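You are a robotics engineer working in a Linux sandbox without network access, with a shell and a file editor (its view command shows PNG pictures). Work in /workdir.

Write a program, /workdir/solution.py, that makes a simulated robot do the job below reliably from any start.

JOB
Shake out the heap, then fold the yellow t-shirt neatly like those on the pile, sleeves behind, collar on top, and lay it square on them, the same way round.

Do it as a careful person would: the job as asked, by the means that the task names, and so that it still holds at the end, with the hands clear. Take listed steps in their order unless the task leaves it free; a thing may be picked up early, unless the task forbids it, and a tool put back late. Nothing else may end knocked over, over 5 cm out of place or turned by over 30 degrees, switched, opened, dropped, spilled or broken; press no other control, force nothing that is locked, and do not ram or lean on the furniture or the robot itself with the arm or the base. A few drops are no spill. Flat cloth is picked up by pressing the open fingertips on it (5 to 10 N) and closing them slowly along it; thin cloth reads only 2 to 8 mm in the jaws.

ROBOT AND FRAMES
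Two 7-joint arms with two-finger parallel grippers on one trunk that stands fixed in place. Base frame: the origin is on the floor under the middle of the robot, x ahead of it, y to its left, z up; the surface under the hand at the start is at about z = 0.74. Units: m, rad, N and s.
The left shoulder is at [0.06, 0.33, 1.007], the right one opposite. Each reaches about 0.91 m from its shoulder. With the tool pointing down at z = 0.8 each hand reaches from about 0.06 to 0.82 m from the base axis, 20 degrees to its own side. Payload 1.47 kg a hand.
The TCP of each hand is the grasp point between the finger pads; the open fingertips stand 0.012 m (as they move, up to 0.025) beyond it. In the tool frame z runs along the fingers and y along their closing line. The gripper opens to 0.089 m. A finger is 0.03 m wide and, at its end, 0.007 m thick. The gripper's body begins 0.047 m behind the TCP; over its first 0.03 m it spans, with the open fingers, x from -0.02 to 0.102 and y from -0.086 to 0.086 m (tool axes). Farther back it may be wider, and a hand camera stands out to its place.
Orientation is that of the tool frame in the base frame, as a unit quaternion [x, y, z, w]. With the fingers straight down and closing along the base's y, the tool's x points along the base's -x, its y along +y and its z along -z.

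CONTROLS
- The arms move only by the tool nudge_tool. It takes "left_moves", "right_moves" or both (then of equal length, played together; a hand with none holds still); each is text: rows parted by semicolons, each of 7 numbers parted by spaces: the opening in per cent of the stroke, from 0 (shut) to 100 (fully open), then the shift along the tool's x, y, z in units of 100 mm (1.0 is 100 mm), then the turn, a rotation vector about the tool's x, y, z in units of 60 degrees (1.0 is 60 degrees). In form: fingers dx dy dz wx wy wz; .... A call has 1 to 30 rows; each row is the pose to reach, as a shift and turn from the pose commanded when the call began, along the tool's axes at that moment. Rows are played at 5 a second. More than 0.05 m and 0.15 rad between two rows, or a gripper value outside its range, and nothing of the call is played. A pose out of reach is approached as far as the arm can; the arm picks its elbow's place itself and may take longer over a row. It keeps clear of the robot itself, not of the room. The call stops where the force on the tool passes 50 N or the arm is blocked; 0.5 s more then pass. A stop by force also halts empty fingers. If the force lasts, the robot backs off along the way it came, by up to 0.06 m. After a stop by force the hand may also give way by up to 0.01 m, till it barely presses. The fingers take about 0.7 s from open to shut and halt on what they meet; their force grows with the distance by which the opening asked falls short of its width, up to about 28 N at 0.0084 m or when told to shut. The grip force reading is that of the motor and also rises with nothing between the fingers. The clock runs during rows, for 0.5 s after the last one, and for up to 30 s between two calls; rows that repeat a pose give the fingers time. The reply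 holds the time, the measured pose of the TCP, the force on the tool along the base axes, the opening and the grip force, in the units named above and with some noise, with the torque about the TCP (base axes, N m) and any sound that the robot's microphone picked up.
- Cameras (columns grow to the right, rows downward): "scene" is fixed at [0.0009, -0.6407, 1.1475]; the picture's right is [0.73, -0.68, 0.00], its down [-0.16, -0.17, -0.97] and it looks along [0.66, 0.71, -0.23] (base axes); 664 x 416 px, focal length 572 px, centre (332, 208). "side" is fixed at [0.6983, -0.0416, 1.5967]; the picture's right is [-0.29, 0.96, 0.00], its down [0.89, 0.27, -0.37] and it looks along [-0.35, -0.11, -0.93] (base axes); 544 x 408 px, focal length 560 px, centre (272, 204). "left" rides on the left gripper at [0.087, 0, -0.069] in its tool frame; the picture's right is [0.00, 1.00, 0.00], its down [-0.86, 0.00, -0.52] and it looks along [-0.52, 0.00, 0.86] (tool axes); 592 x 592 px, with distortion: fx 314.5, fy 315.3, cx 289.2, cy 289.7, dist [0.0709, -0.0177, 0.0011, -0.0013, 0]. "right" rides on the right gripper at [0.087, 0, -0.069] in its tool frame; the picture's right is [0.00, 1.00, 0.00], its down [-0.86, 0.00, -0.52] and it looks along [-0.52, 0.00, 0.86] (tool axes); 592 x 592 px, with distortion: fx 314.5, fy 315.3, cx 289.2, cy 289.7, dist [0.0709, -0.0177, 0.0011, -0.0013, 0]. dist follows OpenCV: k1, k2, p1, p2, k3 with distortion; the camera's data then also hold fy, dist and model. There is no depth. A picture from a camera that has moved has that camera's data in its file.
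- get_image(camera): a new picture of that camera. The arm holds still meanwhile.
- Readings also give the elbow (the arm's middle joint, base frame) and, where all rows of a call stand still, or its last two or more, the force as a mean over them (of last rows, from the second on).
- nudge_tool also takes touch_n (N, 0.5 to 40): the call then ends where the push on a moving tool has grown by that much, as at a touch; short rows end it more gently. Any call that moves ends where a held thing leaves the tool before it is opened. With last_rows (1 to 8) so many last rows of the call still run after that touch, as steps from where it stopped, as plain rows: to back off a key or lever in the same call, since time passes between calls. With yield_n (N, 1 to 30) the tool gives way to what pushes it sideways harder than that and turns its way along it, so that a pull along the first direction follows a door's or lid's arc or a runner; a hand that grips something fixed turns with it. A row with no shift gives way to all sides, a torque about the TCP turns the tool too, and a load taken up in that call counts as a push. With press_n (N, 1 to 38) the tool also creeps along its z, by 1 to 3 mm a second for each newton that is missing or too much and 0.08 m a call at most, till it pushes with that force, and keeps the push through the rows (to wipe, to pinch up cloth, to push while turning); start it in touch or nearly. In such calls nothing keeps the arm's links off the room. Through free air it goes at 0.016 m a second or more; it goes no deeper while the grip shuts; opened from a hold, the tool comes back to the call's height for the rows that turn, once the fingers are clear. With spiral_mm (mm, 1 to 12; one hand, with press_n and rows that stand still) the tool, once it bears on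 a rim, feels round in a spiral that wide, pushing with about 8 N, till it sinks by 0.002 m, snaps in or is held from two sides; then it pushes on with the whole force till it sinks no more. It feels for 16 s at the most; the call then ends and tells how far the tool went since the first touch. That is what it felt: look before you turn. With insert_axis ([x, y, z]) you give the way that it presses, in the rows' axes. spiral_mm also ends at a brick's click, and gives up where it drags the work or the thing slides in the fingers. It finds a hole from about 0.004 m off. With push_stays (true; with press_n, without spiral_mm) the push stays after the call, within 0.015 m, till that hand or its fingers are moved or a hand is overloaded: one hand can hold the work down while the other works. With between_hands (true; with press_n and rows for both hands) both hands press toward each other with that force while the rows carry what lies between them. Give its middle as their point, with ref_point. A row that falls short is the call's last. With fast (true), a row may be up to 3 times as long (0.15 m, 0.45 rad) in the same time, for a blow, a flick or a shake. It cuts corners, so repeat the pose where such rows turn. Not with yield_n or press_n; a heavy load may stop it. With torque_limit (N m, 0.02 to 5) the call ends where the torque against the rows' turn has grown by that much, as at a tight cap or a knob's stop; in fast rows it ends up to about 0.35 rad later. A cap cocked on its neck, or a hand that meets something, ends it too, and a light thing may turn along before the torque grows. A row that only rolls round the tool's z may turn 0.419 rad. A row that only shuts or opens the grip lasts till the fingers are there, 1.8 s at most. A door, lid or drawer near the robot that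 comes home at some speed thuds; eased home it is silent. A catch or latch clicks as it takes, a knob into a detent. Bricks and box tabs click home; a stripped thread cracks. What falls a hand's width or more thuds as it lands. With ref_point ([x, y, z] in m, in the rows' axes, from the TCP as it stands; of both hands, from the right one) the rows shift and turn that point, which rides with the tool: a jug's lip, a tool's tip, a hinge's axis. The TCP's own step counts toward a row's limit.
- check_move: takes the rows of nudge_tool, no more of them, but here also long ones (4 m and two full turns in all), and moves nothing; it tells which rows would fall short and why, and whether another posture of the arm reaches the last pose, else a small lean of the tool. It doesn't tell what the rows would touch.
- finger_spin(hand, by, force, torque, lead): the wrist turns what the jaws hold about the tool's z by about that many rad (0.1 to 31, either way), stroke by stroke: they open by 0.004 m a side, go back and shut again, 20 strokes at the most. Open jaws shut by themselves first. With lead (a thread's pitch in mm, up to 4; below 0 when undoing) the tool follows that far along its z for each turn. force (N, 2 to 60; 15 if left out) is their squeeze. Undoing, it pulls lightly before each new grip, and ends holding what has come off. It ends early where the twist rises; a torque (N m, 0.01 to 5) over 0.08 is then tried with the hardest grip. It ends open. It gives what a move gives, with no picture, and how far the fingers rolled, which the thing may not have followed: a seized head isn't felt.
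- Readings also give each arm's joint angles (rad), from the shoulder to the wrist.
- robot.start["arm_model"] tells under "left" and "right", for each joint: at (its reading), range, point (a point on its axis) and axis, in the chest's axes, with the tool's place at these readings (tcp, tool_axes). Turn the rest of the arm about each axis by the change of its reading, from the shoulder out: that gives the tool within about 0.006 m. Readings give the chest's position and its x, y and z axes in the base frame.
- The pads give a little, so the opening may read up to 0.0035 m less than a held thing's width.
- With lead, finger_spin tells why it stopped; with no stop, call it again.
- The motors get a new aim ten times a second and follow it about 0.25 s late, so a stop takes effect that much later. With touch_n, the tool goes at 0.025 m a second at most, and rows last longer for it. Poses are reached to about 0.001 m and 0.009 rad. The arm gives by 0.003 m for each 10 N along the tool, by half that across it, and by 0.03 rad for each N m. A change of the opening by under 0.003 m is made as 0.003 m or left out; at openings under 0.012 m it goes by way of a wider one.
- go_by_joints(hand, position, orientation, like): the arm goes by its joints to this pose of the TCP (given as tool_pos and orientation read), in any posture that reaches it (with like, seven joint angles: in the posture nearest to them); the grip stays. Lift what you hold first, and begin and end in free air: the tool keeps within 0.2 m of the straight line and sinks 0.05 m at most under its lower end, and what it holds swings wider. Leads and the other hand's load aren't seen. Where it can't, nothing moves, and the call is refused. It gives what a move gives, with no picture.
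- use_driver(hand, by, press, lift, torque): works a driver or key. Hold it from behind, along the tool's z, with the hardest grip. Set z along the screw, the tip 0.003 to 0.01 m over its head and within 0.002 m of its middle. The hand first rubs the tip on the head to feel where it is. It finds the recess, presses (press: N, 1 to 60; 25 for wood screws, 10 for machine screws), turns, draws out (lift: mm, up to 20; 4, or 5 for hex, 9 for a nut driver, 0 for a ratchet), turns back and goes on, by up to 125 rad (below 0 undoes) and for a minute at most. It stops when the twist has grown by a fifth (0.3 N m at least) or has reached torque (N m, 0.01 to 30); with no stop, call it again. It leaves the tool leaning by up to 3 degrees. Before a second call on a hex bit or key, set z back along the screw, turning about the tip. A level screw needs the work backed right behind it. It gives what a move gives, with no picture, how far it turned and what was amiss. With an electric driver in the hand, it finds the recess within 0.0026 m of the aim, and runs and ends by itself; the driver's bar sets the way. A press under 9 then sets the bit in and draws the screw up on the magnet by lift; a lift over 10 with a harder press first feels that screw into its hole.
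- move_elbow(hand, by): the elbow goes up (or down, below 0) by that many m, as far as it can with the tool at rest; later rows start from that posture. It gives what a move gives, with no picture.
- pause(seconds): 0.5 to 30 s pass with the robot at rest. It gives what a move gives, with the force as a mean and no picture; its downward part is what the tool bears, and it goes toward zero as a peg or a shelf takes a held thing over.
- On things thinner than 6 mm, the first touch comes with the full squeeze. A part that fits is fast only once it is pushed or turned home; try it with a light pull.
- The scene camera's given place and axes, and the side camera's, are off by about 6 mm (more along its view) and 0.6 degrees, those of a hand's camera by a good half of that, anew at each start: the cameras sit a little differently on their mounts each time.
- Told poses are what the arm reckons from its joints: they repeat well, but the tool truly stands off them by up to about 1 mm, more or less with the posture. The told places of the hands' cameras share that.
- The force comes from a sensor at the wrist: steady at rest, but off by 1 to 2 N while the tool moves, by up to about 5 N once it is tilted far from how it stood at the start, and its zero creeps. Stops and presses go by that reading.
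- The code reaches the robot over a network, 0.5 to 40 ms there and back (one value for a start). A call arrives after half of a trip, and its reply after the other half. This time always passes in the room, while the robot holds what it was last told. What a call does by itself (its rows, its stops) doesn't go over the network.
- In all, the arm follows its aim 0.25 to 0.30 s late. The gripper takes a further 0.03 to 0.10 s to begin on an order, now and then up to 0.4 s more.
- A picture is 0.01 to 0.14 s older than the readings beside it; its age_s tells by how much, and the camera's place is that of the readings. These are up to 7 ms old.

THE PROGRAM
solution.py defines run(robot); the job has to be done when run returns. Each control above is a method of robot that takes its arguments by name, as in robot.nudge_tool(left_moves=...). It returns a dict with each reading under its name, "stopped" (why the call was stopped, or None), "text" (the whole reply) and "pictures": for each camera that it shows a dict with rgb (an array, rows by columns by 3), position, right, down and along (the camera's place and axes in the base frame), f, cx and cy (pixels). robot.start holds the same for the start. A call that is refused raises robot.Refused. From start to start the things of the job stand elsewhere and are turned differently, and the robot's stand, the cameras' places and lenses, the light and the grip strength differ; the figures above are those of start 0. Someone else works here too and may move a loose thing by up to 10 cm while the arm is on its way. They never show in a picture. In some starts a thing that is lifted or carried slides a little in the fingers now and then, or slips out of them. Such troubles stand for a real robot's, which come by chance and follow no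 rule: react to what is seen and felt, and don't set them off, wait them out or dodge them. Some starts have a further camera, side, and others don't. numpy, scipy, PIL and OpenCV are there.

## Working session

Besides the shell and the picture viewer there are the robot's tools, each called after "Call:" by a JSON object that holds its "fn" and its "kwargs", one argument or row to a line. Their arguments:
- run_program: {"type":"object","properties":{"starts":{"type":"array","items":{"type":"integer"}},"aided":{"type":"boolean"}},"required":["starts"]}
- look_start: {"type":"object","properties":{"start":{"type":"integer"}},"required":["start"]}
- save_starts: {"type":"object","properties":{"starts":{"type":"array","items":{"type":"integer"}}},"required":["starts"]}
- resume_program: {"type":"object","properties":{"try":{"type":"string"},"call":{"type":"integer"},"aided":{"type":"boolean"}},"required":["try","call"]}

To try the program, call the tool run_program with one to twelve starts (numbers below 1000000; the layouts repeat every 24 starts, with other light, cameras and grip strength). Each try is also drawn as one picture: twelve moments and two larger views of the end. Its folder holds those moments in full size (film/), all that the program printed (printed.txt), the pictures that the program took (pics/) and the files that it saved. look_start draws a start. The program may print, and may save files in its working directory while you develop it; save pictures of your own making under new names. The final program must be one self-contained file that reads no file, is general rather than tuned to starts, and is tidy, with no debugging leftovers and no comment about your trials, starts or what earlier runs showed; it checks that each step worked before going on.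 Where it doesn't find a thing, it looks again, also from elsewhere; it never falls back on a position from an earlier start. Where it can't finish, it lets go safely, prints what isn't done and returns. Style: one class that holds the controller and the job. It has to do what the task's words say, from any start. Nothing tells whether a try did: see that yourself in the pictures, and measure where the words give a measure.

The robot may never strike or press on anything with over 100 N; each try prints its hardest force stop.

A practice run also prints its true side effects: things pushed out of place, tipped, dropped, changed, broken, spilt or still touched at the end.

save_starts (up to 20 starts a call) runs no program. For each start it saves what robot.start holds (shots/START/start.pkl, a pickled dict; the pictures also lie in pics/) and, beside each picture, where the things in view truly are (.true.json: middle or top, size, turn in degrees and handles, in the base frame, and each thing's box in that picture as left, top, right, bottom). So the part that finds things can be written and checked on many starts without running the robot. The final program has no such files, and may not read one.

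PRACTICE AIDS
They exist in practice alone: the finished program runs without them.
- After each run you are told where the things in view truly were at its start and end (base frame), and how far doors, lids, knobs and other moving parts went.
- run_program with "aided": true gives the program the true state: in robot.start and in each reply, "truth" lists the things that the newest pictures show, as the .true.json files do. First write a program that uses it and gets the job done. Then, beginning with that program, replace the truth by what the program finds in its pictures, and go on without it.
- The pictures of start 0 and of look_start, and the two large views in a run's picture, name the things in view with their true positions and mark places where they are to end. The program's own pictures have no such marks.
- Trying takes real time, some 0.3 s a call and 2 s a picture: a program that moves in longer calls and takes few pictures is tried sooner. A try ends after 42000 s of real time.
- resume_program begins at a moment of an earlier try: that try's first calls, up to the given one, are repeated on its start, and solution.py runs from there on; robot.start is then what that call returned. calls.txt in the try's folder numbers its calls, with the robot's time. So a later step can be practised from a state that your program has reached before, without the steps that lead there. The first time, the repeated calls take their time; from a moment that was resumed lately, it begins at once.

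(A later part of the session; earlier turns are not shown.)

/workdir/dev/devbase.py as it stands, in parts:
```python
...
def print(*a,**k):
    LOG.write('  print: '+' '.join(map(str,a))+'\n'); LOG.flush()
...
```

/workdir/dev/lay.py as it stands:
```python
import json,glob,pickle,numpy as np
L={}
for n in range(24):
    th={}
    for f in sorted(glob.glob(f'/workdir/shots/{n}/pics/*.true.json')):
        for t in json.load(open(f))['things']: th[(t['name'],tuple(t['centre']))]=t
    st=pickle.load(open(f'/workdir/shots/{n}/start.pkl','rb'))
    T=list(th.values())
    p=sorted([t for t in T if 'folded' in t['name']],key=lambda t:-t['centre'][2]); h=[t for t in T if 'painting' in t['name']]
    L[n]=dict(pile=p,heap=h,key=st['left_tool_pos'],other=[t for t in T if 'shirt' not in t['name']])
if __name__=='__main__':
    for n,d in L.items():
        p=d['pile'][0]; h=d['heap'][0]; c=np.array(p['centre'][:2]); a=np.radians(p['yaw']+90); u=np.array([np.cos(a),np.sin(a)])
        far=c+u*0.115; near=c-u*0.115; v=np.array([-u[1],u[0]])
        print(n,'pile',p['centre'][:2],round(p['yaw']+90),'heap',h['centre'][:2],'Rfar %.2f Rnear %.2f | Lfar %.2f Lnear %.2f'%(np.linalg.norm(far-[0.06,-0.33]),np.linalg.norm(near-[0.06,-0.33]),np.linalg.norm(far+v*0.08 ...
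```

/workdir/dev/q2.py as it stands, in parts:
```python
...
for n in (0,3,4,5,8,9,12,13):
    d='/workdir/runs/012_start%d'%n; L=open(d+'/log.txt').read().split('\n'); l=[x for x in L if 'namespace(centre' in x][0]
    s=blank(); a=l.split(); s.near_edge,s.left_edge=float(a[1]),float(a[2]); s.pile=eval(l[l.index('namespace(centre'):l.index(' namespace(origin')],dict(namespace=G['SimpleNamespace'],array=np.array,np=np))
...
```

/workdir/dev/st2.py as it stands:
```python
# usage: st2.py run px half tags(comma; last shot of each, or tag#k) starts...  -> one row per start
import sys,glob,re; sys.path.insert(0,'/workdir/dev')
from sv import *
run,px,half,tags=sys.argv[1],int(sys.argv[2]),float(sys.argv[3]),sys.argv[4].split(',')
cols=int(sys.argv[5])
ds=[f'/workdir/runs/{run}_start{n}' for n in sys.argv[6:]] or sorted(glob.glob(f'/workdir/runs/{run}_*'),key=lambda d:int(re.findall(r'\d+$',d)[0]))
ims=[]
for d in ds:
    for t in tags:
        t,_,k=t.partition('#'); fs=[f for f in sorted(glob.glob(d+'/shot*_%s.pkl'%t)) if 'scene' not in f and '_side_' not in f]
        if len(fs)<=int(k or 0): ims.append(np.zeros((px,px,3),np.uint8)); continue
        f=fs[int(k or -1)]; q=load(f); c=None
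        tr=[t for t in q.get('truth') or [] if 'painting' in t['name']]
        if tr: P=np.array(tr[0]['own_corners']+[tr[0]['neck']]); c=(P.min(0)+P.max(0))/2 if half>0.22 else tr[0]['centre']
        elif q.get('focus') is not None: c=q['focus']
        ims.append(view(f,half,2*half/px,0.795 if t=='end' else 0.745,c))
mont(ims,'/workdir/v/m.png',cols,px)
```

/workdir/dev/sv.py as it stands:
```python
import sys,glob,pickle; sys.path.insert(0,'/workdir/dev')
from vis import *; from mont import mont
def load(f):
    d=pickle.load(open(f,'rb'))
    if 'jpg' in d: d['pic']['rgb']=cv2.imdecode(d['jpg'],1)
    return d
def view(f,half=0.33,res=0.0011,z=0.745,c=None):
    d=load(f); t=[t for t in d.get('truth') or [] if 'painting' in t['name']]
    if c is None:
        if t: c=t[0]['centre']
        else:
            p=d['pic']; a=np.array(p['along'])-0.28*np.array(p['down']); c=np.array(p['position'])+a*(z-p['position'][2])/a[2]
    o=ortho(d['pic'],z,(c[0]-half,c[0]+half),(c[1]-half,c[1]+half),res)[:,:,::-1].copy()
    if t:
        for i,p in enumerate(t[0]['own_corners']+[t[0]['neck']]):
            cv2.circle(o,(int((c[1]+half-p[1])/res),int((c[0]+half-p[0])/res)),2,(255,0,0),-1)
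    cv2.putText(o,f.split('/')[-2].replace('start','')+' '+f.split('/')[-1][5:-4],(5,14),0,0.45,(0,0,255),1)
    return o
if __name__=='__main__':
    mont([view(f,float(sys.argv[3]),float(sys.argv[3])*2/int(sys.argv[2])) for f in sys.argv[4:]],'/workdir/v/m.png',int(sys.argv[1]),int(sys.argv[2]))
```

```bash
cd /workdir; cat dev/kin.py | head -60; python3 - <<'E'
import pickle
st=pickle.load(open('shots/0/start.pkl','rb'))
import pprint; pprint.pprint(st['arm_model'],width=200)
E
grep "R\[" runs/013_start0/log.txt | sed 's/L\[[^)]*)//; s/F\[[^]]*\]//; s/{.*}//' | cut -c1-110 | awk 'NR%2==0 || NR>38'; cd dev; python3 lay.py
```

```text
import numpy as np, pickle
from scipy.spatial.transform import Rotation as Rot
D=pickle.load(open('/workdir/shots/0/start.pkl','rb'))
class Arm:
    def __init__(s,h,d=D):
        m=d['arm_model'][h]; s.at=np.array(m['at']); s.rng=np.array(m['range']); o=np.array(d['chest position'])
        s.pt=np.array(m['point'])+o; s.ax=np.array(m['axis']); s.ax/=np.linalg.norm(s.ax,axis=1)[:,None]
        s.tcp=np.array(m['tcp'])+o; s.R=Rot.from_matrix(np.array(m['tool_axes']).T).as_matrix()
    def fk(s,q):
        R=np.eye(3); t=np.zeros(3); P=[];A=[]
        Rs=Rot.from_rotvec(s.ax*(q-s.at)[:,None]).as_matrix()
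        for i in range(7):
            P.append(R@s.pt[i]+t); A.append(R@s.ax[i])
            t=t+R@(s.pt[i]-Rs[i]@s.pt[i]); R=R@Rs[i]
        return R@s.tcp+t,R@s.R,np.array(P),np.array(A)
    def ik(s,p,R,q=None,it=60):
        q=s.at.copy() if q is None else np.array(q,float)
        for k in range(it):
            x,Rx,P,A=s.fk(q)
            e=np.r_[p-x,0.3*Rot.from_matrix(R@Rx.T).as_rotvec()]
            if np.linalg.norm(e)<2e-4 and k>1: break
            J=np.r_[np.cross(A,x-P).T,0.3*A.T]
            dq=J.T@np.linalg.solve(J@J.T+4e-4*np.eye(6),e)
            if k<2: N=np.eye(7)-np.linalg.pinv(J)@J; dq+=N@np.r_[0,0,-0.3*q[2],0,0,0,0]
            dq*=min(1,0.3/np.abs(dq).max())
            q=q+dq; q[:6]=np.clip(q[:6],s.rng[:6,0],s.rng[:6,1])
        return q,np.linalg.norm(e)
if __name__=='__main__':
    from base import down
    a=Arm('left')
    x,R,P,A=a.fk(np.zeros(7)); print(x.round(3),R.round(2),P.round(3),A.round(2))
    for z in (0.75,0.8,0.9,1.0,1.1,1.2,1.3,1.4,1.5,1.6):
        out=[]
        for pitch in (-20,0,15,30,45,60,75,90,120):
            q=None; best=None
            for r in np.arange(0.4,1.0,0.01):
                q,e=a.ik(np.array([0.06+r,0.33,z]),down(180,-pitch).as_matrix(),q)
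                if e<1e-3: best=r
                elif best: break
            out.append('%d:%.2f'%(pitch,best or 0))
        print(z,*out)
{'left': {'at': [0.65747, -0.24522, -0.00367, 2.01271, 0.0, 1.37305, -2.48605],
          'axis': [[0.0, 0.0, -1.0], [0.6111, 0.7915, 0.0], [0.1922, -0.1484, -0.9701], [0.6084, 0.7937, -0.0009], [-0.7783, 0.5968, 0.1953], [0.6084, 0.7937, -0.0009], [-0.0005, 0.0014, 1.0]],
          'point': [[0.06, 0.33, 0.0], [0.06, 0.33, 0.0], [0.0037, 0.3735, 0.2842], [0.0441, 0.3425, 0.297], [0.3227, 0.129, 0.3061], [0.3227, 0.129, 0.3061], [0.3831, 0.0826, 0.2092]],
          'range': [[-3.05433, 3.05433], [-2.02458, 2.05949], [-3.05433, 3.05433], [-0.05236, 3.15905], [-3.05433, 3.05433], [-1.65806, 3.10669], [-3.05433, 3.05433]],
          'slides': [False, False, False, False, False, False, False],
          'tcp': [0.3832, 0.0824, 0.0594],
          'tool_axes': [[-1.0, -0.0015, -0.0005], [-0.0015, 1.0, -0.0015], [0.0005, -0.0014, -1.0]]},
 'right': {'at': [1.24582, -0.57282, -1.0746, 2.12441, -0.51662, 1.34774, -2.76652],
           'axis': [[0.0, 0.0, 1.0], [-0.9476, 0.3194, 0.0], [-0.1731, -0.5136, 0.8404], [-0.2152, 0.8524, 0.4766], [0.9085, 0.3538, -0.2224], [-0.3641, 0.9314, -0.0057], [0.001, -0.0057, -1.0]],
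           'point': [[0.06, -0.33, 0.0], [0.06, -0.33, 0.0], [0.0093, -0.4805, 0.2462], [0.0597, -0.4753, 0.2598], [0.3987, -0.384, 0.2495], [0.3987, -0.384, 0.2495], [0.4696, -0.3569, 0.1524]],
           'range': [[-3.05433, 3.05433], [-2.02458, 2.05949], [-3.05433, 3.05433], [-0.05236, 3.15905], [-3.05433, 3.05433], [-1.65806, 3.10669], [-3.05433, 3.05433]],
           'slides': [False, False, False, False, False, False, False],
           'tcp': [0.4697, -0.3578, 0.0026],
           'tool_axes': [[-1.0, 0.0025, -0.001], [0.0025, 1.0, -0.0057], [0.001, -0.0057, -1.0]]}}
[2 3.5|6]   . nudge 4   R[0.483 -0.240 1.229]  g0.0888/0 q(0.6 -0.4 -0.2 1.9 -0.3 1.3 0.4)
[7 9.2|20]   . nudge 10   R[0.616 -0.253 1.110]  g0.0888/0 q(1.1 0.5 -1.2 1.3 0.2 1.5 1.1)
[11 13.9|31]   . nudge 9   R[0.359 -0.491 1.104]  g0.0888/0 q(0.7 -0.8 -0.8 2.0 -0.5 1.7 0.5)
[14 18.4|63]   . nudge 3   R[0.632 -0.146 0.776]  g0.0448/0 q(0.8 0.8 -0.6 1.6 0.6 0.9 1.2)
[16 21.1|110]   . nudge 4   R[0.632 -0.145 0.763]  g0.0451/1 q(0.8 0.8 -0.6 1.6 0.6 0.9 1.2)
[18 28.2|333]   . nudge 12   R[0.449 -0.138 1.171]  g0.0037/28 q(1.3 -0.1 -0.8 1.5 -0.1 1.7 2.1)
[20 32.8|499]   . nudge 6   R[0.449 -0.159 1.174]  g0.0037/28 q(1.3 -0.2 -0.7 1.6 -0.1 1.7 2.1)
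[22 39.1|714]   . nudge 4   R[0.668 -0.158 0.840]  g0.0285/0 q(0.8 0.8 -0.7 1.4 0.5 1.1 1.6)
[25 44.1|729]   . nudge 10   R[0.361 -0.490 1.106]  g0.0888/0 q(0.8 -0.8 -0.8 2.0 -0.5 1.7 0.5)
[29 48.9|743]   . nudge 5   R[0.422 -0.095 0.896]  g0.0448/0 q(2.1 -0.3 -1.5 2.3 -0.4 0.9 -0.7)
[31 52.1|796]   . nudge 4   R[0.424 -0.095 0.767]  g0.0451/1 q(2.7 -0.5 -2.2 2.3 -0.7 0.6 -0.5)
[33 56.5|911]   . nudge 10   R[0.442 -0.094 0.768]  g0.0037/4 q(2.7 -0.5 -2.2 2.3 -0.7 0.7 -0.5)
[35 63.0|1029]   . nudge 6   R[0.574 -0.085 1.278]  g0.0037/3 q(3.0 -0.5 -1.9 0.8 -0.6 1.8 -0.9)
[37 70.2|1154]   . nudge 17   R[0.352 -0.081 0.774]  g0.0033/3 q(2.5 -0.5 -1.9 2.5 -0.8 0.6 -0.3)
[39 74.1|1175]   . nudge 9   R[0.360 -0.491 1.102]  g0.0888/0 q(0.8 -0.8 -0.8 2.0 -0.6 1.7 0.5)
[42 77.0|1184]   . nudge 3  R[0.357 -0.103 0.771]  g0.0440/0 q(1.4 0.1 -0.7 2.6 0.2 0.5 0.5)
[44 81.3|1255]   . nudge 10  R[0.358 -0.084 0.766]  g0.0041/4 q(1.4 0.2 -0.7 2.5 0.3 0.5 0.5)
[46 84.8|1299]   . nudge 4  R[0.356 0.031 0.826]  g0.0281/0 q(1.5 0.2 -0.6 2.2 0.2 0.7 0.7)
[49 88.4|1308]   . nudge 3   R[0.359 -0.490 1.101]  g0.0888/0 q(0.9 -0.9 -0.8 2.0 -0.6 1.8 0.6)
[55 99.2|1415]   . nudge 7   R[0.359 -0.490 1.101]  g0.0888/0 q(0.9 -0.9 -0.8 2.0 -0.6 1.8 0.6)
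[57 101.4|1419]   . nudge 5   R[0.639 -0.132 0.891]  g0.0444/0 q(2.7 -0.9 -2.1 1.5 -0.8 1.3 0.8)
[58 102.7|1427]   . nudge 3  R[0.638 -0.131 0.771]  g0.0448/0 q(2.8 -1.0 -2.2 1.5 -0.9 1.1 0.8)
[59 104.1|1448]   . nudge 4  R[0.638 -0.130 0.769]  g0.0451/1 q(2.8 -1.0 -2.2 1.5 -0.9 1.1 0.8)
[60 106.6|1500]   . nudge 10  R[0.639 -0.112 0.770]  g0.0044/6 q(2.8 -1.0 -2.2 1.5 -0.9 1.1 0.8)
[61 108.8|1544]   . nudge 10  R[0.637 0.017 0.805]  g0.0044/5 q(3.1 -1.5 -1.6 1.1 -1.5 1.6 1.0)
[62 110.0|1561]   . nudge 4  R[0.637 0.018 0.807]  g0.0285/0 q(3.1 -1.5 -1.6 1.1 -1.5 1.6 1.0)
[63 110.7|1562]   . nudge 10   R[0.638 0.017 0.824]  g0.0285/0 q(3.1 -1.4 -1.6 1.1 -1.5 1.6 1.0)
[65 112.1|1566]   . nudge 8   R[0.638 0.015 0.837]  g0.0888/0 q(3.1 -1.4 -1.6 1.1 -1.5 1.6 1.0)
0 pile [0.646, -0.321] -9 heap [0.581, -0.052] Rfar 0.70 Rnear 0.47 | Lfar 0.92 Lnear 0.74 [0.3832, 0.0826, 1.0666]
1 pile [0.613, -0.133] -17 heap [0.463, 0.067] Rfar 0.68 Rnear 0.50 | Lfar 0.80 Lnear 0.58 [0.4379, 0.3295, 1.0164]
2 pile [0.654, 0.011] -24 heap [0.519, 0.293] Rfar 0.76 Rnear 0.62 | Lfar 0.79 Lnear 0.56 [0.4155, 0.4876, 1.0185]
3 pile [0.655, -0.157] -3 heap [0.518, 0.137] Rfar 0.73 Rnear 0.51 | Lfar 0.82 Lnear 0.63 [0.3674, 0.2824, 1.0992]
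4 pile [0.505, -0.189] 1 heap [0.56, 0.101] Rfar 0.58 Rnear 0.36 | Lfar 0.71 Lnear 0.55 [0.4444, 0.2339, 1.0374]
5 pile [0.713, -0.182] -17 heap [0.483, 0.07] Rfar 0.77 Rnear 0.57 | Lfar 0.92 Lnear 0.69 [0.3868, 0.2535, 1.0582]
6 pile [0.713, -0.176] -2 heap [0.581, 0.128] Rfar 0.78 Rnear 0.56 | Lfar 0.88 Lnear 0.69 [0.38, 0.2641, 1.0958]
7 pile [0.655, -0.275] -2 heap [0.461, -0.027] Rfar 0.71 Rnear 0.48 | Lfar 0.89 Lnear 0.71 [0.3684, 0.1323, 1.1017]
8 pile [0.538, 0.064] 21 heap [0.565, 0.36] Rfar 0.73 Rnear 0.51 | Lfar 0.58 Lnear 0.41 [0.4396, 0.4669, 1.0177]
9 pile [0.559, -0.308] 15 heap [0.579, -0.049] Rfar 0.61 Rnear 0.39 | Lfar 0.79 Lnear 0.70 [0.3748, 0.1136, 1.0854]
10 pile [0.602, 0.001] -10 heap [0.463, 0.297] Rfar 0.73 Rnear 0.55 | Lfar 0.72 Lnear 0.50 [0.4188, 0.4854, 1.0467]
11 pile [0.59, -0.236] 17 heap [0.529, -0.003] Rfar 0.65 Rnear 0.42 | Lfar 0.77 Lnear 0.66 [0.439, 0.147, 1.0521]
12 pile [0.642, -0.446] 17 heap [0.63, -0.202] Rfar 0.70 Rnear 0.50 | Lfar 0.94 Lnear 0.86 [0.4617, 0.0353, 0.9824]
13 pile [0.592, -0.341] -15 heap [0.56, -0.118] Rfar 0.64 Rnear 0.42 | Lfar 0.91 Lnear 0.72 [0.3806, 0.0924, 1.0923]Traceback (most recent call last):
  File "/workdir/dev/lay.py", line 13, in <module>
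    p=d['pile'][0]; h=d['heap'][0]; c=np.array(p['centre'][:2]); a=np.radians(p['yaw']+90); u=np.array([np.cos(a),np.sin(a)])
      ~~~~~~~~~^^^
IndexError: list index out of range
```

```bash
cd /workdir; for n in 0 1 2 3 4 5 8 9 10 12 13 14; do echo == $n; grep -m2 "print" runs/013_start$n/log.txt | tail -1 | sed 's/np.float64//g; s/array//g; s/namespace//g' | python3 -c "
import sys,re
print(re.sub(r'-?\d+\.\d+(e-\d+)?',lambda m:'%.3f'%float(m.group()),sys.stdin.read().strip()))"; done; for n in 2 10; do echo; awk '/side1/{f=1} f' runs/013_start$n/log.txt | grep -B12 -m1 "pic left half" | cut -c1-220 | tail -8; done
```

```text
== 0
print: 0.258 0.330 (centre=([ 0.643, -0.315 ]), up=([ 0.988, -0.157]), width=(0.182), length=(0.220), mark=([ 0.587, -0.306])) (origin=([0.328, 0.060 ]), up=([ 1.000e+00, -0.000]))
== 1
print: 0.194 0.526 (centre=([ 0.611, -0.131]), up=([ 0.964, -0.267]), width=(0.174), length=(0.220), mark=([ 0.554, -0.115])) (origin=([0.304, 0.246]), up=([ 1.000e+00, -0.000]))
== 2
print: 0.210 0.676 (centre=([0.651, 0.005]), up=([ 0.910, -0.414]), width=(0.186), length=(0.221), mark=([0.599, 0.028])) (origin=([0.320 , 0.446]), up=([ 0.921, -0.389]))
== 3
print: 0.262 0.536 (centre=([ 0.649, -0.156]), up=([ 0.999, -0.043]), width=(0.174), length=(0.214), mark=([ 0.592, -0.154     ])) (origin=([0.332, 0.226]), up=([ 1.000e+00, -0.000]))
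== 4
print: 0.194 0.482 (centre=([ 0.502, -0.193     ]), up=([ 1.000e+00, -0.000]), width=(0.179), length=(0.219), mark=([ 0.443, -0.193     ])) (origin=([0.304, 0.192]), up=([ 1.000e+00, -0.000]))
== 5
print: 0.210 0.478 (centre=([ 0.713, -0.180]), up=([ 0.959, -0.285]), width=(0.174), length=(0.218), mark=([ 0.659, -0.164])) (origin=([0.320 , 0.238]), up=([ 0.980, -0.199]))
== 8
print: 0.256 0.736 (centre=([0.539, 0.067]), up=([0.940 , 0.341]), width=(0.178), length=(0.219), mark=([0.481, 0.047])) (origin=([0.366, 0.556]), up=([ 0.921, -0.389]))
== 9
print: 0.210 0.386 (centre=([ 0.555 , -0.307]), up=([0.967, 0.254]), width=(0.180), length=(0.216), mark=([ 0.499, -0.321])) (origin=([0.320 , 0.106]), up=([ 1.000e+00, -0.000]))
== 10
print: 0.194 0.682 (centre=([0.598, 0.008]), up=([ 0.985, -0.170]), width=(0.178), length=(0.214), mark=([0.542, 0.018])) (origin=([0.304, 0.442]), up=([ 0.989, -0.149]))
== 12
print: 0.258 0.230 (centre=([ 0.638, -0.438]), up=([0.957, 0.291 ]), width=(0.176), length=(0.214), mark=([ 0.584, -0.454])) (origin=([ 0.328, -0.040 ]), up=([ 1.000e+00, -0.000]))
== 13
print: 0.306 0.334 (centre=([ 0.586, -0.340]), up=([ 0.968 , -0.251]), width=(0.182), length=(0.218), mark=([ 0.532, -0.326])) (origin=([0.356, 0.024]), up=([ 1.000e+00, -0.000]))
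== 14
print: 0.254 0.534 (centre=([ 0.748, -0.164]), up=([0.876, 0.482]), width=(0.182), length=(0.216), mark=([ 0.701, -0.190])) (origin=([0.324, 0.184]), up=([ 1.000e+00, -0.000]))

[76 149.0|1869]   . nudge 3  L[0.342 0.508 0.777] F[-0.4, -0.2, -0.2] g0.0440/0 q(-0.3 0.0 -0.3 2.7 0.1 0.6 0.5) R[0.287 0.381 0.780] F[0.0, -0.1, -0.4] g0.0449/0 q(1.2 1.1 0.1 1.0 -0.1 0.9 0.2)
[77 150.4|1887]   . nudge 4 {'press_n': 7} L[0.343 0.507 0.768] F[-0.1, -0.8, 5.7] g0.0444/0 q(-0.3 0.0 -0.3 2.7 0.1 0.5 0.5) R[0.287 0.384 0.770] F[0.3, 0.1, 1.4] g0.0449/0 q(1.2 1.1 0.1 0.9 -0.1 0.9 0.2)
[78 151.8|1907]   . nudge 4 {'press_n': 7} L[0.344 0.506 0.768] F[0.5, -1.1, 6.2] g0.0449/1 q(-0.3 0.0 -0.3 2.7 0.1 0.5 0.5) R[0.289 0.386 0.768] F[-0.9, -2.1, 5.9] g0.0452/1 q(1.2 1.1 0.1 0.9 -0.1 0.9 0.2)
[79 154.9|1951]   . nudge 10 {'press_n': 7} L[0.359 0.500 0.769] F[-1.2, 1.1, 6.0] g0.0032/28 q(-0.3 0.1 -0.3 2.6 0.1 0.5 0.5) R[0.306 0.379 0.770] F[-1.4, -0.6, 5.8] g0.0041/4 q(1.2 1.1 0.1 0.9 -0.1 0.9 0.1)
[80 159.9|2033]   . nudge 18  L[0.720 0.341 0.784] F[-0.1, 0.0, 0.3] g0.0032/28 q(-0.0 0.9 -0.1 1.2 0.2 1.1 1.0) R[0.657 0.209 0.780] F[0.6, -0.1, 1.3] g0.0027/28 q(0.6 1.2 0.1 0.8 -0.1 0.7 -0.4)
[81 161.5|2065]   . nudge 4  L[0.734 0.336 0.834] F[-0.1, -0.1, -0.7] g0.0284/0 q(-0.0 0.9 -0.1 1.1 0.1 1.2 1.1) R[0.671 0.203 0.829] F[0.6, 0.1, -0.2] g0.0287/0 q(0.6 1.1 0.2 0.8 -0.1 0.7 -0.5)
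[82 164.3|2083]   . nudge 10 {'fast': True} L[0.520 0.335 1.149] F[-0.3, 0.0, 0.3] g0.0884/0 q(0.0 -0.4 -0.0 2.0 0.0 1.1 -0.0) R[0.358 -0.358 1.103] F[0.1, 0.1, -0.1] g0.0887/0 q(0.1 -0.6 -0.1 2.2 -0.1 1.6 0.4)
[83 164.3|2084]   pic left half [0.689 0.242 0.747 0.727 0.311 0.746 0.595 0.314 0.748 0.599 0.253 0.751] [0.716 0.273 0.742] 0.27 0.788 [0.502 0.253 0.670 0.195 0.746 0.358 0.568 0.444]

[73 128.5|1793]   . nudge 3  L[0.323 0.505 0.779] F[-0.3, -0.2, -0.2] g0.0447/0 q(-0.7 -0.1 0.1 2.7 0.1 0.5 0.7) R[0.302 0.368 0.773] F[0.1, 0.0, 0.5] g0.0447/0 q(1.2 1.1 0.1 1.0 -0.1 0.9 -0.2)
[74 129.9|1812]   . nudge 4 {'press_n': 7} L[0.324 0.504 0.769] F[0.1, 0.8, 2.1] g0.0447/0 q(-0.7 -0.0 0.1 2.7 0.1 0.5 0.7) R[0.304 0.371 0.769] F[0.0, -3.3, 5.8] g0.0452/0 q(1.2 1.1 0.1 1.0 -0.1 0.9 -0.2)
[75 131.2|1832]   . nudge 4 {'press_n': 7} L[0.325 0.505 0.768] F[1.0, -0.7, 6.3] g0.0452/1 q(-0.7 -0.0 0.1 2.7 0.2 0.5 0.7) R[0.304 0.372 0.768] F[0.3, -3.7, 6.9] g0.0455/1 q(1.2 1.1 0.1 1.0 -0.1 0.9 -0.2)
[76 134.3|1883]   . nudge 10 {'press_n': 7} L[0.343 0.501 0.770] F[-1.7, 0.8, 7.3] g0.0043/28 q(-0.7 0.0 0.1 2.7 0.1 0.5 0.7) R[0.321 0.370 0.770] F[-1.8, 0.0, 6.2] g0.0035/8 q(1.1 1.1 0.1 1.0 -0.1 0.9 -0.2)
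[77 139.2|1960]   . nudge 18  L[0.713 0.443 0.785] F[-0.6, -1.5, 0.3] g0.0043/28 q(-0.3 0.9 0.2 1.2 -0.1 1.1 1.2) R[0.667 0.282 0.772] F[0.1, 1.0, 0.8] g0.0032/6 q(0.7 1.4 0.3 0.8 -0.1 0.0 -0.8)
[78 141.9|1996]   . nudge 4  L[0.727 0.439 0.833] F[0.1, 0.1, -0.4] g0.0284/0 q(-0.3 0.9 0.2 1.1 -0.0 1.2 1.2) R[0.682 0.280 0.822] F[0.1, -0.2, -0.4] g0.0281/0 q(0.6 1.4 0.3 0.8 -0.1 0.1 -0.8)
[79 144.9|2001]   . nudge 11 {'fast': True} L[0.534 0.395 1.149] F[0.0, -0.4, -0.3] g0.0887/0 q(-0.5 -0.3 0.3 2.0 0.2 1.1 -0.3) R[0.363 -0.360 1.103] F[0.0, -0.2, 0.0] g0.0887/0 q(-0.1 -0.6 0.0 2.2 -0.0 1.5 0.3)
[80 144.9|2002]   pic left half [0.713 0.328 0.747 0.738 0.410 0.745 0.623 0.399 0.767 0.628 0.357 0.755] [0.730 0.370 0.742] 0.27 0.779 [0.518 0.305 0.696 0.281 0.740 0.455 0.544 0.497]
```

```bash
cd /workdir; python3 dev/st2.py 013 330 0.26 'side1#0' 3 2 3 4 5 10 12 14 8
```

```text
(no output)
```

View /workdir/v/m.png

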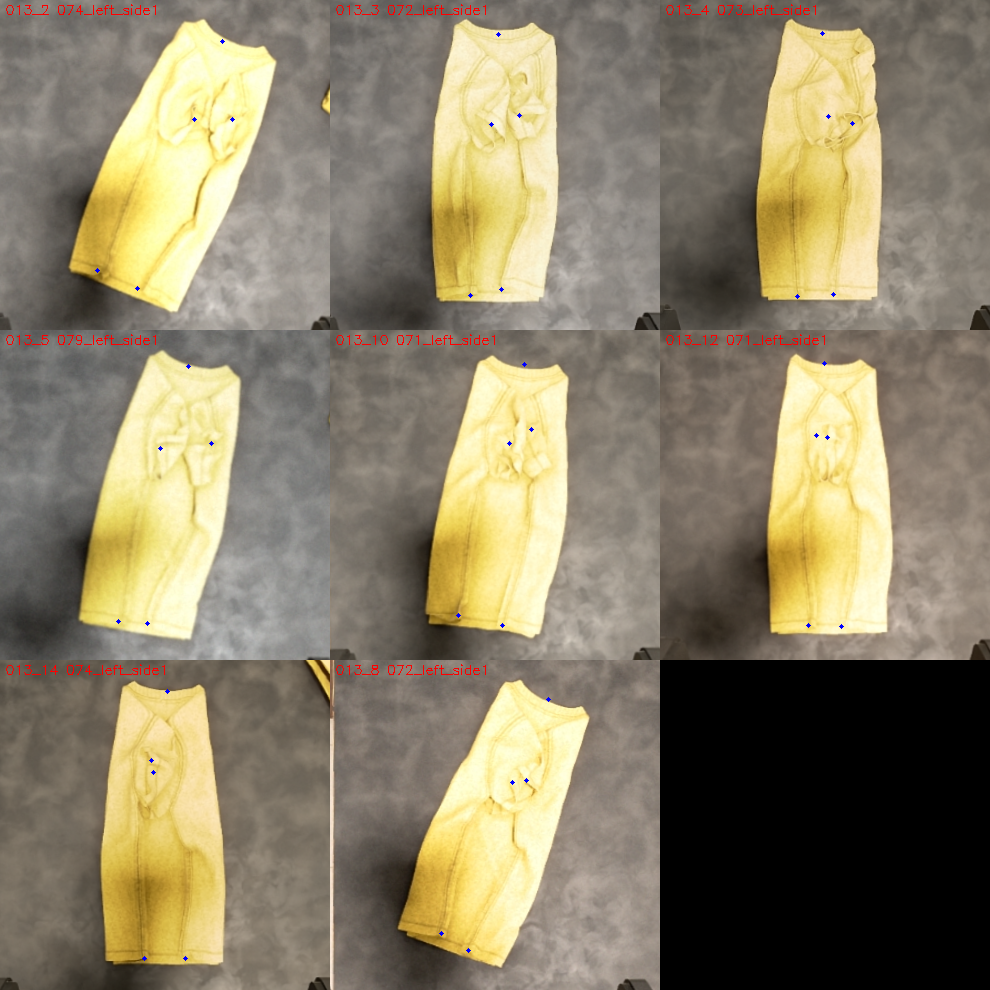

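```bash
cd /workdir; python3 dev/st2.py 013 300 0.29 'lay2,hem-1,hem1,side-1,side1' 5 3 12 14; for n in 3 12 14; do grep -A200 "lay2" runs/013_start$n/log.txt | grep -B200 -m1 "left side1" | grep "nudge 10 {'press\|pic\|print\|nudge 4  " | sed 's/q([^)]*)//g' | cut -c1-150; done; ls runs/010_start3/*.pkl | xargs -n1 basename | tr '\n' ' '
```

```text
[40 81.5|1263]   pic left lay2 [0.346 0.060 0.746 0.341 0.378 0.748 0.647 0.400 0.746 0.640 0.062 0.741] [0.757 0.220 0.743] 0.92 0.772 [0.341 0.378 0
  print: namespace(origin=array([0.33310737, 0.22400636]), up=array([ 0.99990841, -0.01353435]), half=np.float64(0.165), length=np.float64(0.441))
[44 89.6|1346]   . nudge 10 {'press_n': 7} L[0.355 0.086 0.767] F[0.0, -2.1, 5.8] g0.0044/8 
[46 93.2|1391]   . nudge 4  L[0.355 0.203 0.826] F[0.2, 0.1, 0.2] g0.0283/0 
[48 95.2|1398]   pic left hem-1 [0.345 0.187 0.757 0.340 0.380 0.743 0.647 0.400 0.746 0.625 0.068 0.741] [0.757 0.220 0.742] 0.82 0.771 [0.333 0.150 
[52 101.8|1461]   . nudge 10 {'press_n': 7} L[0.359 0.366 0.767] F[-0.7, 2.0, 6.6] g0.0036/6 
[54 105.1|1510]   . nudge 4  L[0.355 0.244 0.827] F[0.0, 0.1, 0.1] g0.0289/0 
[56 107.1|1514]   pic left hem1 [0.344 0.184 0.757 0.339 0.257 0.753 0.618 0.393 0.747 0.625 0.068 0.741] [0.755 0.222 0.742] 0.7 0.771 [0.332 0.148 0
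[60 114.9|1595]   . nudge 10 {'press_n': 7} L[0.655 0.057 0.768] F[0.3, -1.9, 6.3] g0.0036/8 
[62 119.4|1667]   . nudge 4  L[0.659 0.226 0.824] F[-0.1, 0.2, 0.3] g0.0283/0 
[64 122.4|1676]   pic left side-1 [0.354 0.203 0.758 0.339 0.257 0.753 0.618 0.393 0.747 0.630 0.195 0.766] [0.755 0.223 0.742] 0.61 0.775 [0.330 0.29
[68 129.4|1739]   . nudge 10 {'press_n': 7} L[0.664 0.396 0.767] F[0.5, 1.9, 6.9] g0.0032/4 
[70 133.8|1803]   . nudge 4  L[0.658 0.186 0.824] F[0.1, -0.1, 0.1] g0.0279/0 
[72 136.0|1809]   pic left side1 [0.354 0.203 0.758 0.344 0.252 0.757 0.614 0.219 0.760 0.627 0.174 0.768] [0.755 0.208 0.743] 0.53 0.775 [0.332 0.300
[39 72.5|1151]   pic left lay2 [0.338 -0.199 0.746 0.339 0.112 0.747 0.658 0.128 0.748 0.675 -0.240 0.743] [0.758 -0.034 0.742] 0.95 0.767 [0.345 0.11
  print: namespace(origin=array([ 0.33086184, -0.04017449]), up=array([ 0.9999632 , -0.00857894]), half=np.float64(0.1645), length=np.float64(0.434))
[43 80.0|1232]   . nudge 10 {'press_n': 7} R[0.354 -0.183 0.766] F[0.5, -2.4, 7.7] g0.0023/28 
[45 83.5|1283]   . nudge 4  R[0.352 -0.060 0.825] F[-0.1, 0.0, -0.2] g0.0283/0 
[47 86.6|1289]   pic left hem-1 [0.339 -0.071 0.758 0.339 0.113 0.747 0.658 0.128 0.748 0.644 -0.233 0.749] [0.755 -0.038 0.742] 0.83 0.773 [0.333 -0.
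[51 95.0|1366]   . nudge 10 {'press_n': 7} L[0.357 0.101 0.767] F[0.2, 0.9, 6.9] g0.0023/29 
[53 98.5|1408]   . nudge 4  L[0.353 -0.019 0.826] F[-0.3, -0.5, 0.2] g0.0283/0 
[55 100.5|1411]   pic left hem1 [0.338 -0.072 0.758 0.338 -0.007 0.759 0.633 0.111 0.748 0.644 -0.233 0.749] [0.753 -0.036 0.742] 0.71 0.773 [0.328 0.
[59 108.3|1492]   . nudge 10 {'press_n': 7} R[0.651 -0.223 0.767] F[-1.3, -1.6, 6.5] g0.0040/6 
[61 113.7|1593]   . nudge 4  R[0.650 -0.002 0.822] F[-0.2, 0.2, 0.0] g0.0279/0 
[63 116.4|1598]   pic left side-1 [0.341 -0.065 0.750 0.338 -0.007 0.759 0.633 0.111 0.748 0.644 -0.019 0.756] [0.754 -0.034 0.742] 0.6 0.774 [0.328 0
[67 123.2|1676]   . nudge 10 {'press_n': 7} L[0.654 0.124 0.768] F[0.1, 1.8, 7.3] g0.0044/7 
[69 127.3|1744]   . nudge 4  L[0.649 -0.074 0.823] F[-0.4, -0.1, -0.6] g0.0279/0 
[71 129.6|1749]   pic left side1 [0.341 -0.064 0.750 0.342 -0.011 0.757 0.638 -0.041 0.772 0.641 -0.024 0.749] [0.754 -0.037 0.742] 0.5 0.781 [0.330 0
[41 75.7|1116]   pic left lay2 [0.337 0.023 0.744 0.333 0.337 0.750 0.665 0.341 0.746 0.672 -0.056 0.748] [0.757 0.178 0.742] 0.97 0.764 [0.333 0.337 
  print: namespace(origin=array([0.32592722, 0.18434264]), up=array([ 0.99993726, -0.01120155]), half=np.float64(0.1645), length=np.float64(0.44299999
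[45 82.3|1189]   . nudge 10 {'press_n': 7} L[0.350 0.041 0.767] F[0.6, -1.6, 5.6] g0.0036/4 
[47 85.9|1241]   . nudge 4  L[0.348 0.159 0.827] F[0.1, 0.1, 0.2] g0.0283/0 
[49 87.8|1245]   pic left hem-1 [0.334 0.152 0.750 0.332 0.338 0.748 0.665 0.341 0.746 0.622 -0.042 0.747] [0.756 0.177 0.742] 0.85 0.766 [0.332 0.338
[54 95.9|1326]   . nudge 10 {'press_n': 7} L[0.354 0.323 0.767] F[-0.3, 2.5, 6.6] g0.0032/5 
[56 100.0|1381]   . nudge 4  L[0.347 0.213 0.825] F[-0.7, 0.4, -0.7] g0.0283/0 
[58 102.0|1385]   pic left hem1 [0.333 0.150 0.751 0.331 0.222 0.761 0.643 0.325 0.746 0.622 -0.042 0.747] [0.754 0.179 0.742] 0.74 0.766 [0.324 0.102
[62 109.8|1456]   . nudge 10 {'press_n': 7} L[0.651 -0.000 0.767] F[0.2, -1.1, 6.5] g0.0027/5 
[64 115.0|1545]   . nudge 4  L[0.652 0.244 0.823] F[-0.8, 0.3, -1.1] g0.0288/0 
[66 117.2|1560]   pic left side-1 [0.334 0.152 0.750 0.331 0.221 0.760 0.643 0.325 0.746 0.627 0.234 0.774] [0.755 0.187 0.742] 0.59 0.781 [0.329 0.27
[70 124.0|1642]   . nudge 10 {'press_n': 7} L[0.656 0.350 0.768] F[0.1, 2.5, 5.7] g0.0040/5 
[72 128.4|1716]   . nudge 4  L[0.651 0.157 0.824] F[0.0, 0.5, 0.0] g0.0279/0 
[74 130.6|1721]   pic left side1 [0.334 0.152 0.750 0.334 0.218 0.756 0.646 0.206 0.767 0.627 0.203 0.752] [0.756 0.181 0.742] 0.51 0.785 [0.330 0.277
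shot_003_left_over.pkl shot_004_right_over.pkl shot_006_left_heap.pkl shot_018_left_lay1.pkl shot_029_left_lay2.pkl shot_044_left_side-1.pkl shot_059_left_side1.pkl shot_068_left_half.pkl shot_077_scene_hang.pkl shot_082_right_end.pkl 
```

View /workdir/v/m.png

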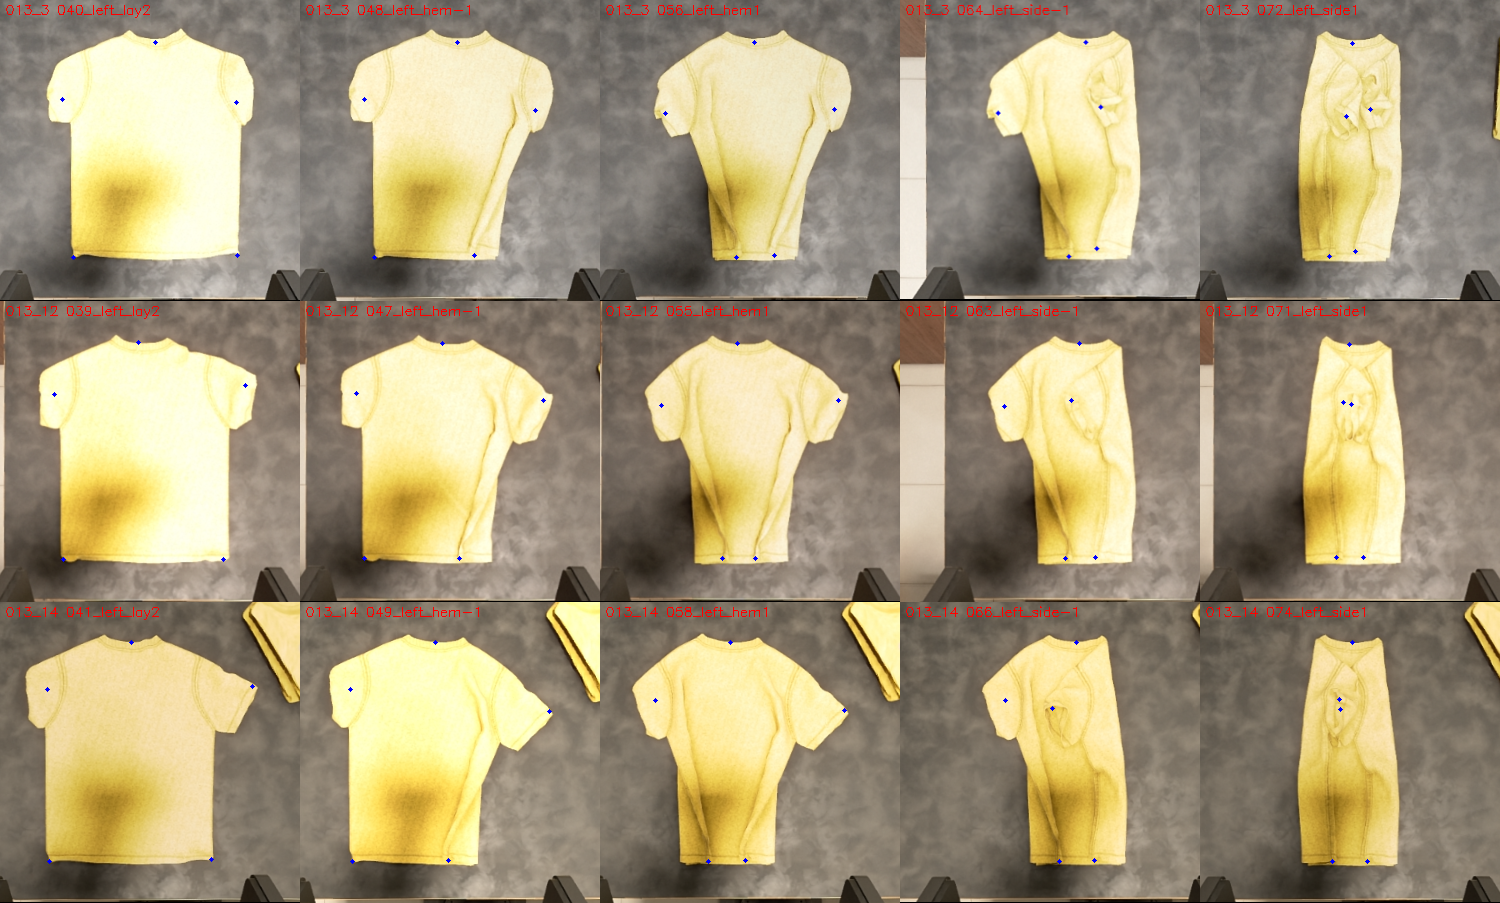

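```bash
cd /workdir; python3 dev/st2.py 010 250 0.29 'lay2,side-1,side1' 6 0 2 3 4 5 9 12 14; grep -n "def fold_side" -A28 runs/010_start3/solution.py | head -60
```

```text
585:    def fold_sides(self, mask, shirt):
586-        for side in (-1, 1):
587-            half = self.pile.width / 2
588-            corner = self.farthest(mask, shirt, [-1, side], end=0.1)
589-            cuff = self.farthest(mask, shirt, [0.1, side], 0.24, 0.37)
590-            folds = [(cuff[0] - 0.008, abs(cuff[1]) - 0.024, half), (corner[0] + 0.018, abs(corner[1]) - 0.018, half - self.P['taper'])]
591-            for along, reach, line in folds[::self.P['order']]:
592-                self.fold_over(self.in_frame(shirt, along, side * reach), self.in_frame(shirt, along, side * (2 * line - reach + 0.002)), 0.014)
593-            self.robot.tag = 'side%d' % side
594-            mask = self.look()
595-        return mask
596-
597-    def fold_half(self, strip):
598-        line = strip.length - self.pile.length
599-        self.fold_over(self.in_frame(strip, 0.022), self.in_frame(strip, 2 * line - 0.022 - 0.01), 0.02, 0.1)
600-
601-    def stack(self, packet):
602-        pile = self.pile
603-        spot = self.in_frame(packet, self.P['catch'])
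604-        near, far = (pile.centre + sign * pile.length / 2 * pile.up for sign in (-1, 1))
605-        def strain(hand):
606-            distance = [np.linalg.norm(place - SHOULDER[hand][:2]) for place in (spot, far)]
607-            return max(distance[0] - 0.68, distance[1] - 0.8)
608-        hand = min(HANDS, key=strain)
609-        swing = self.bearing(self.outward(hand, spot)) - self.bearing(packet.up) - self.bearing(self.outward(hand, near)) + self.bearing(pile.up)
610-        grip = self.grip(hand, spot, -packet.up, np.sign(swing) * self.across(packet.up), self.P['tilt'], 55.0)
611-        if not self.pinch({hand: grip}):
612-            self.let_go([hand])
613-            return False
```

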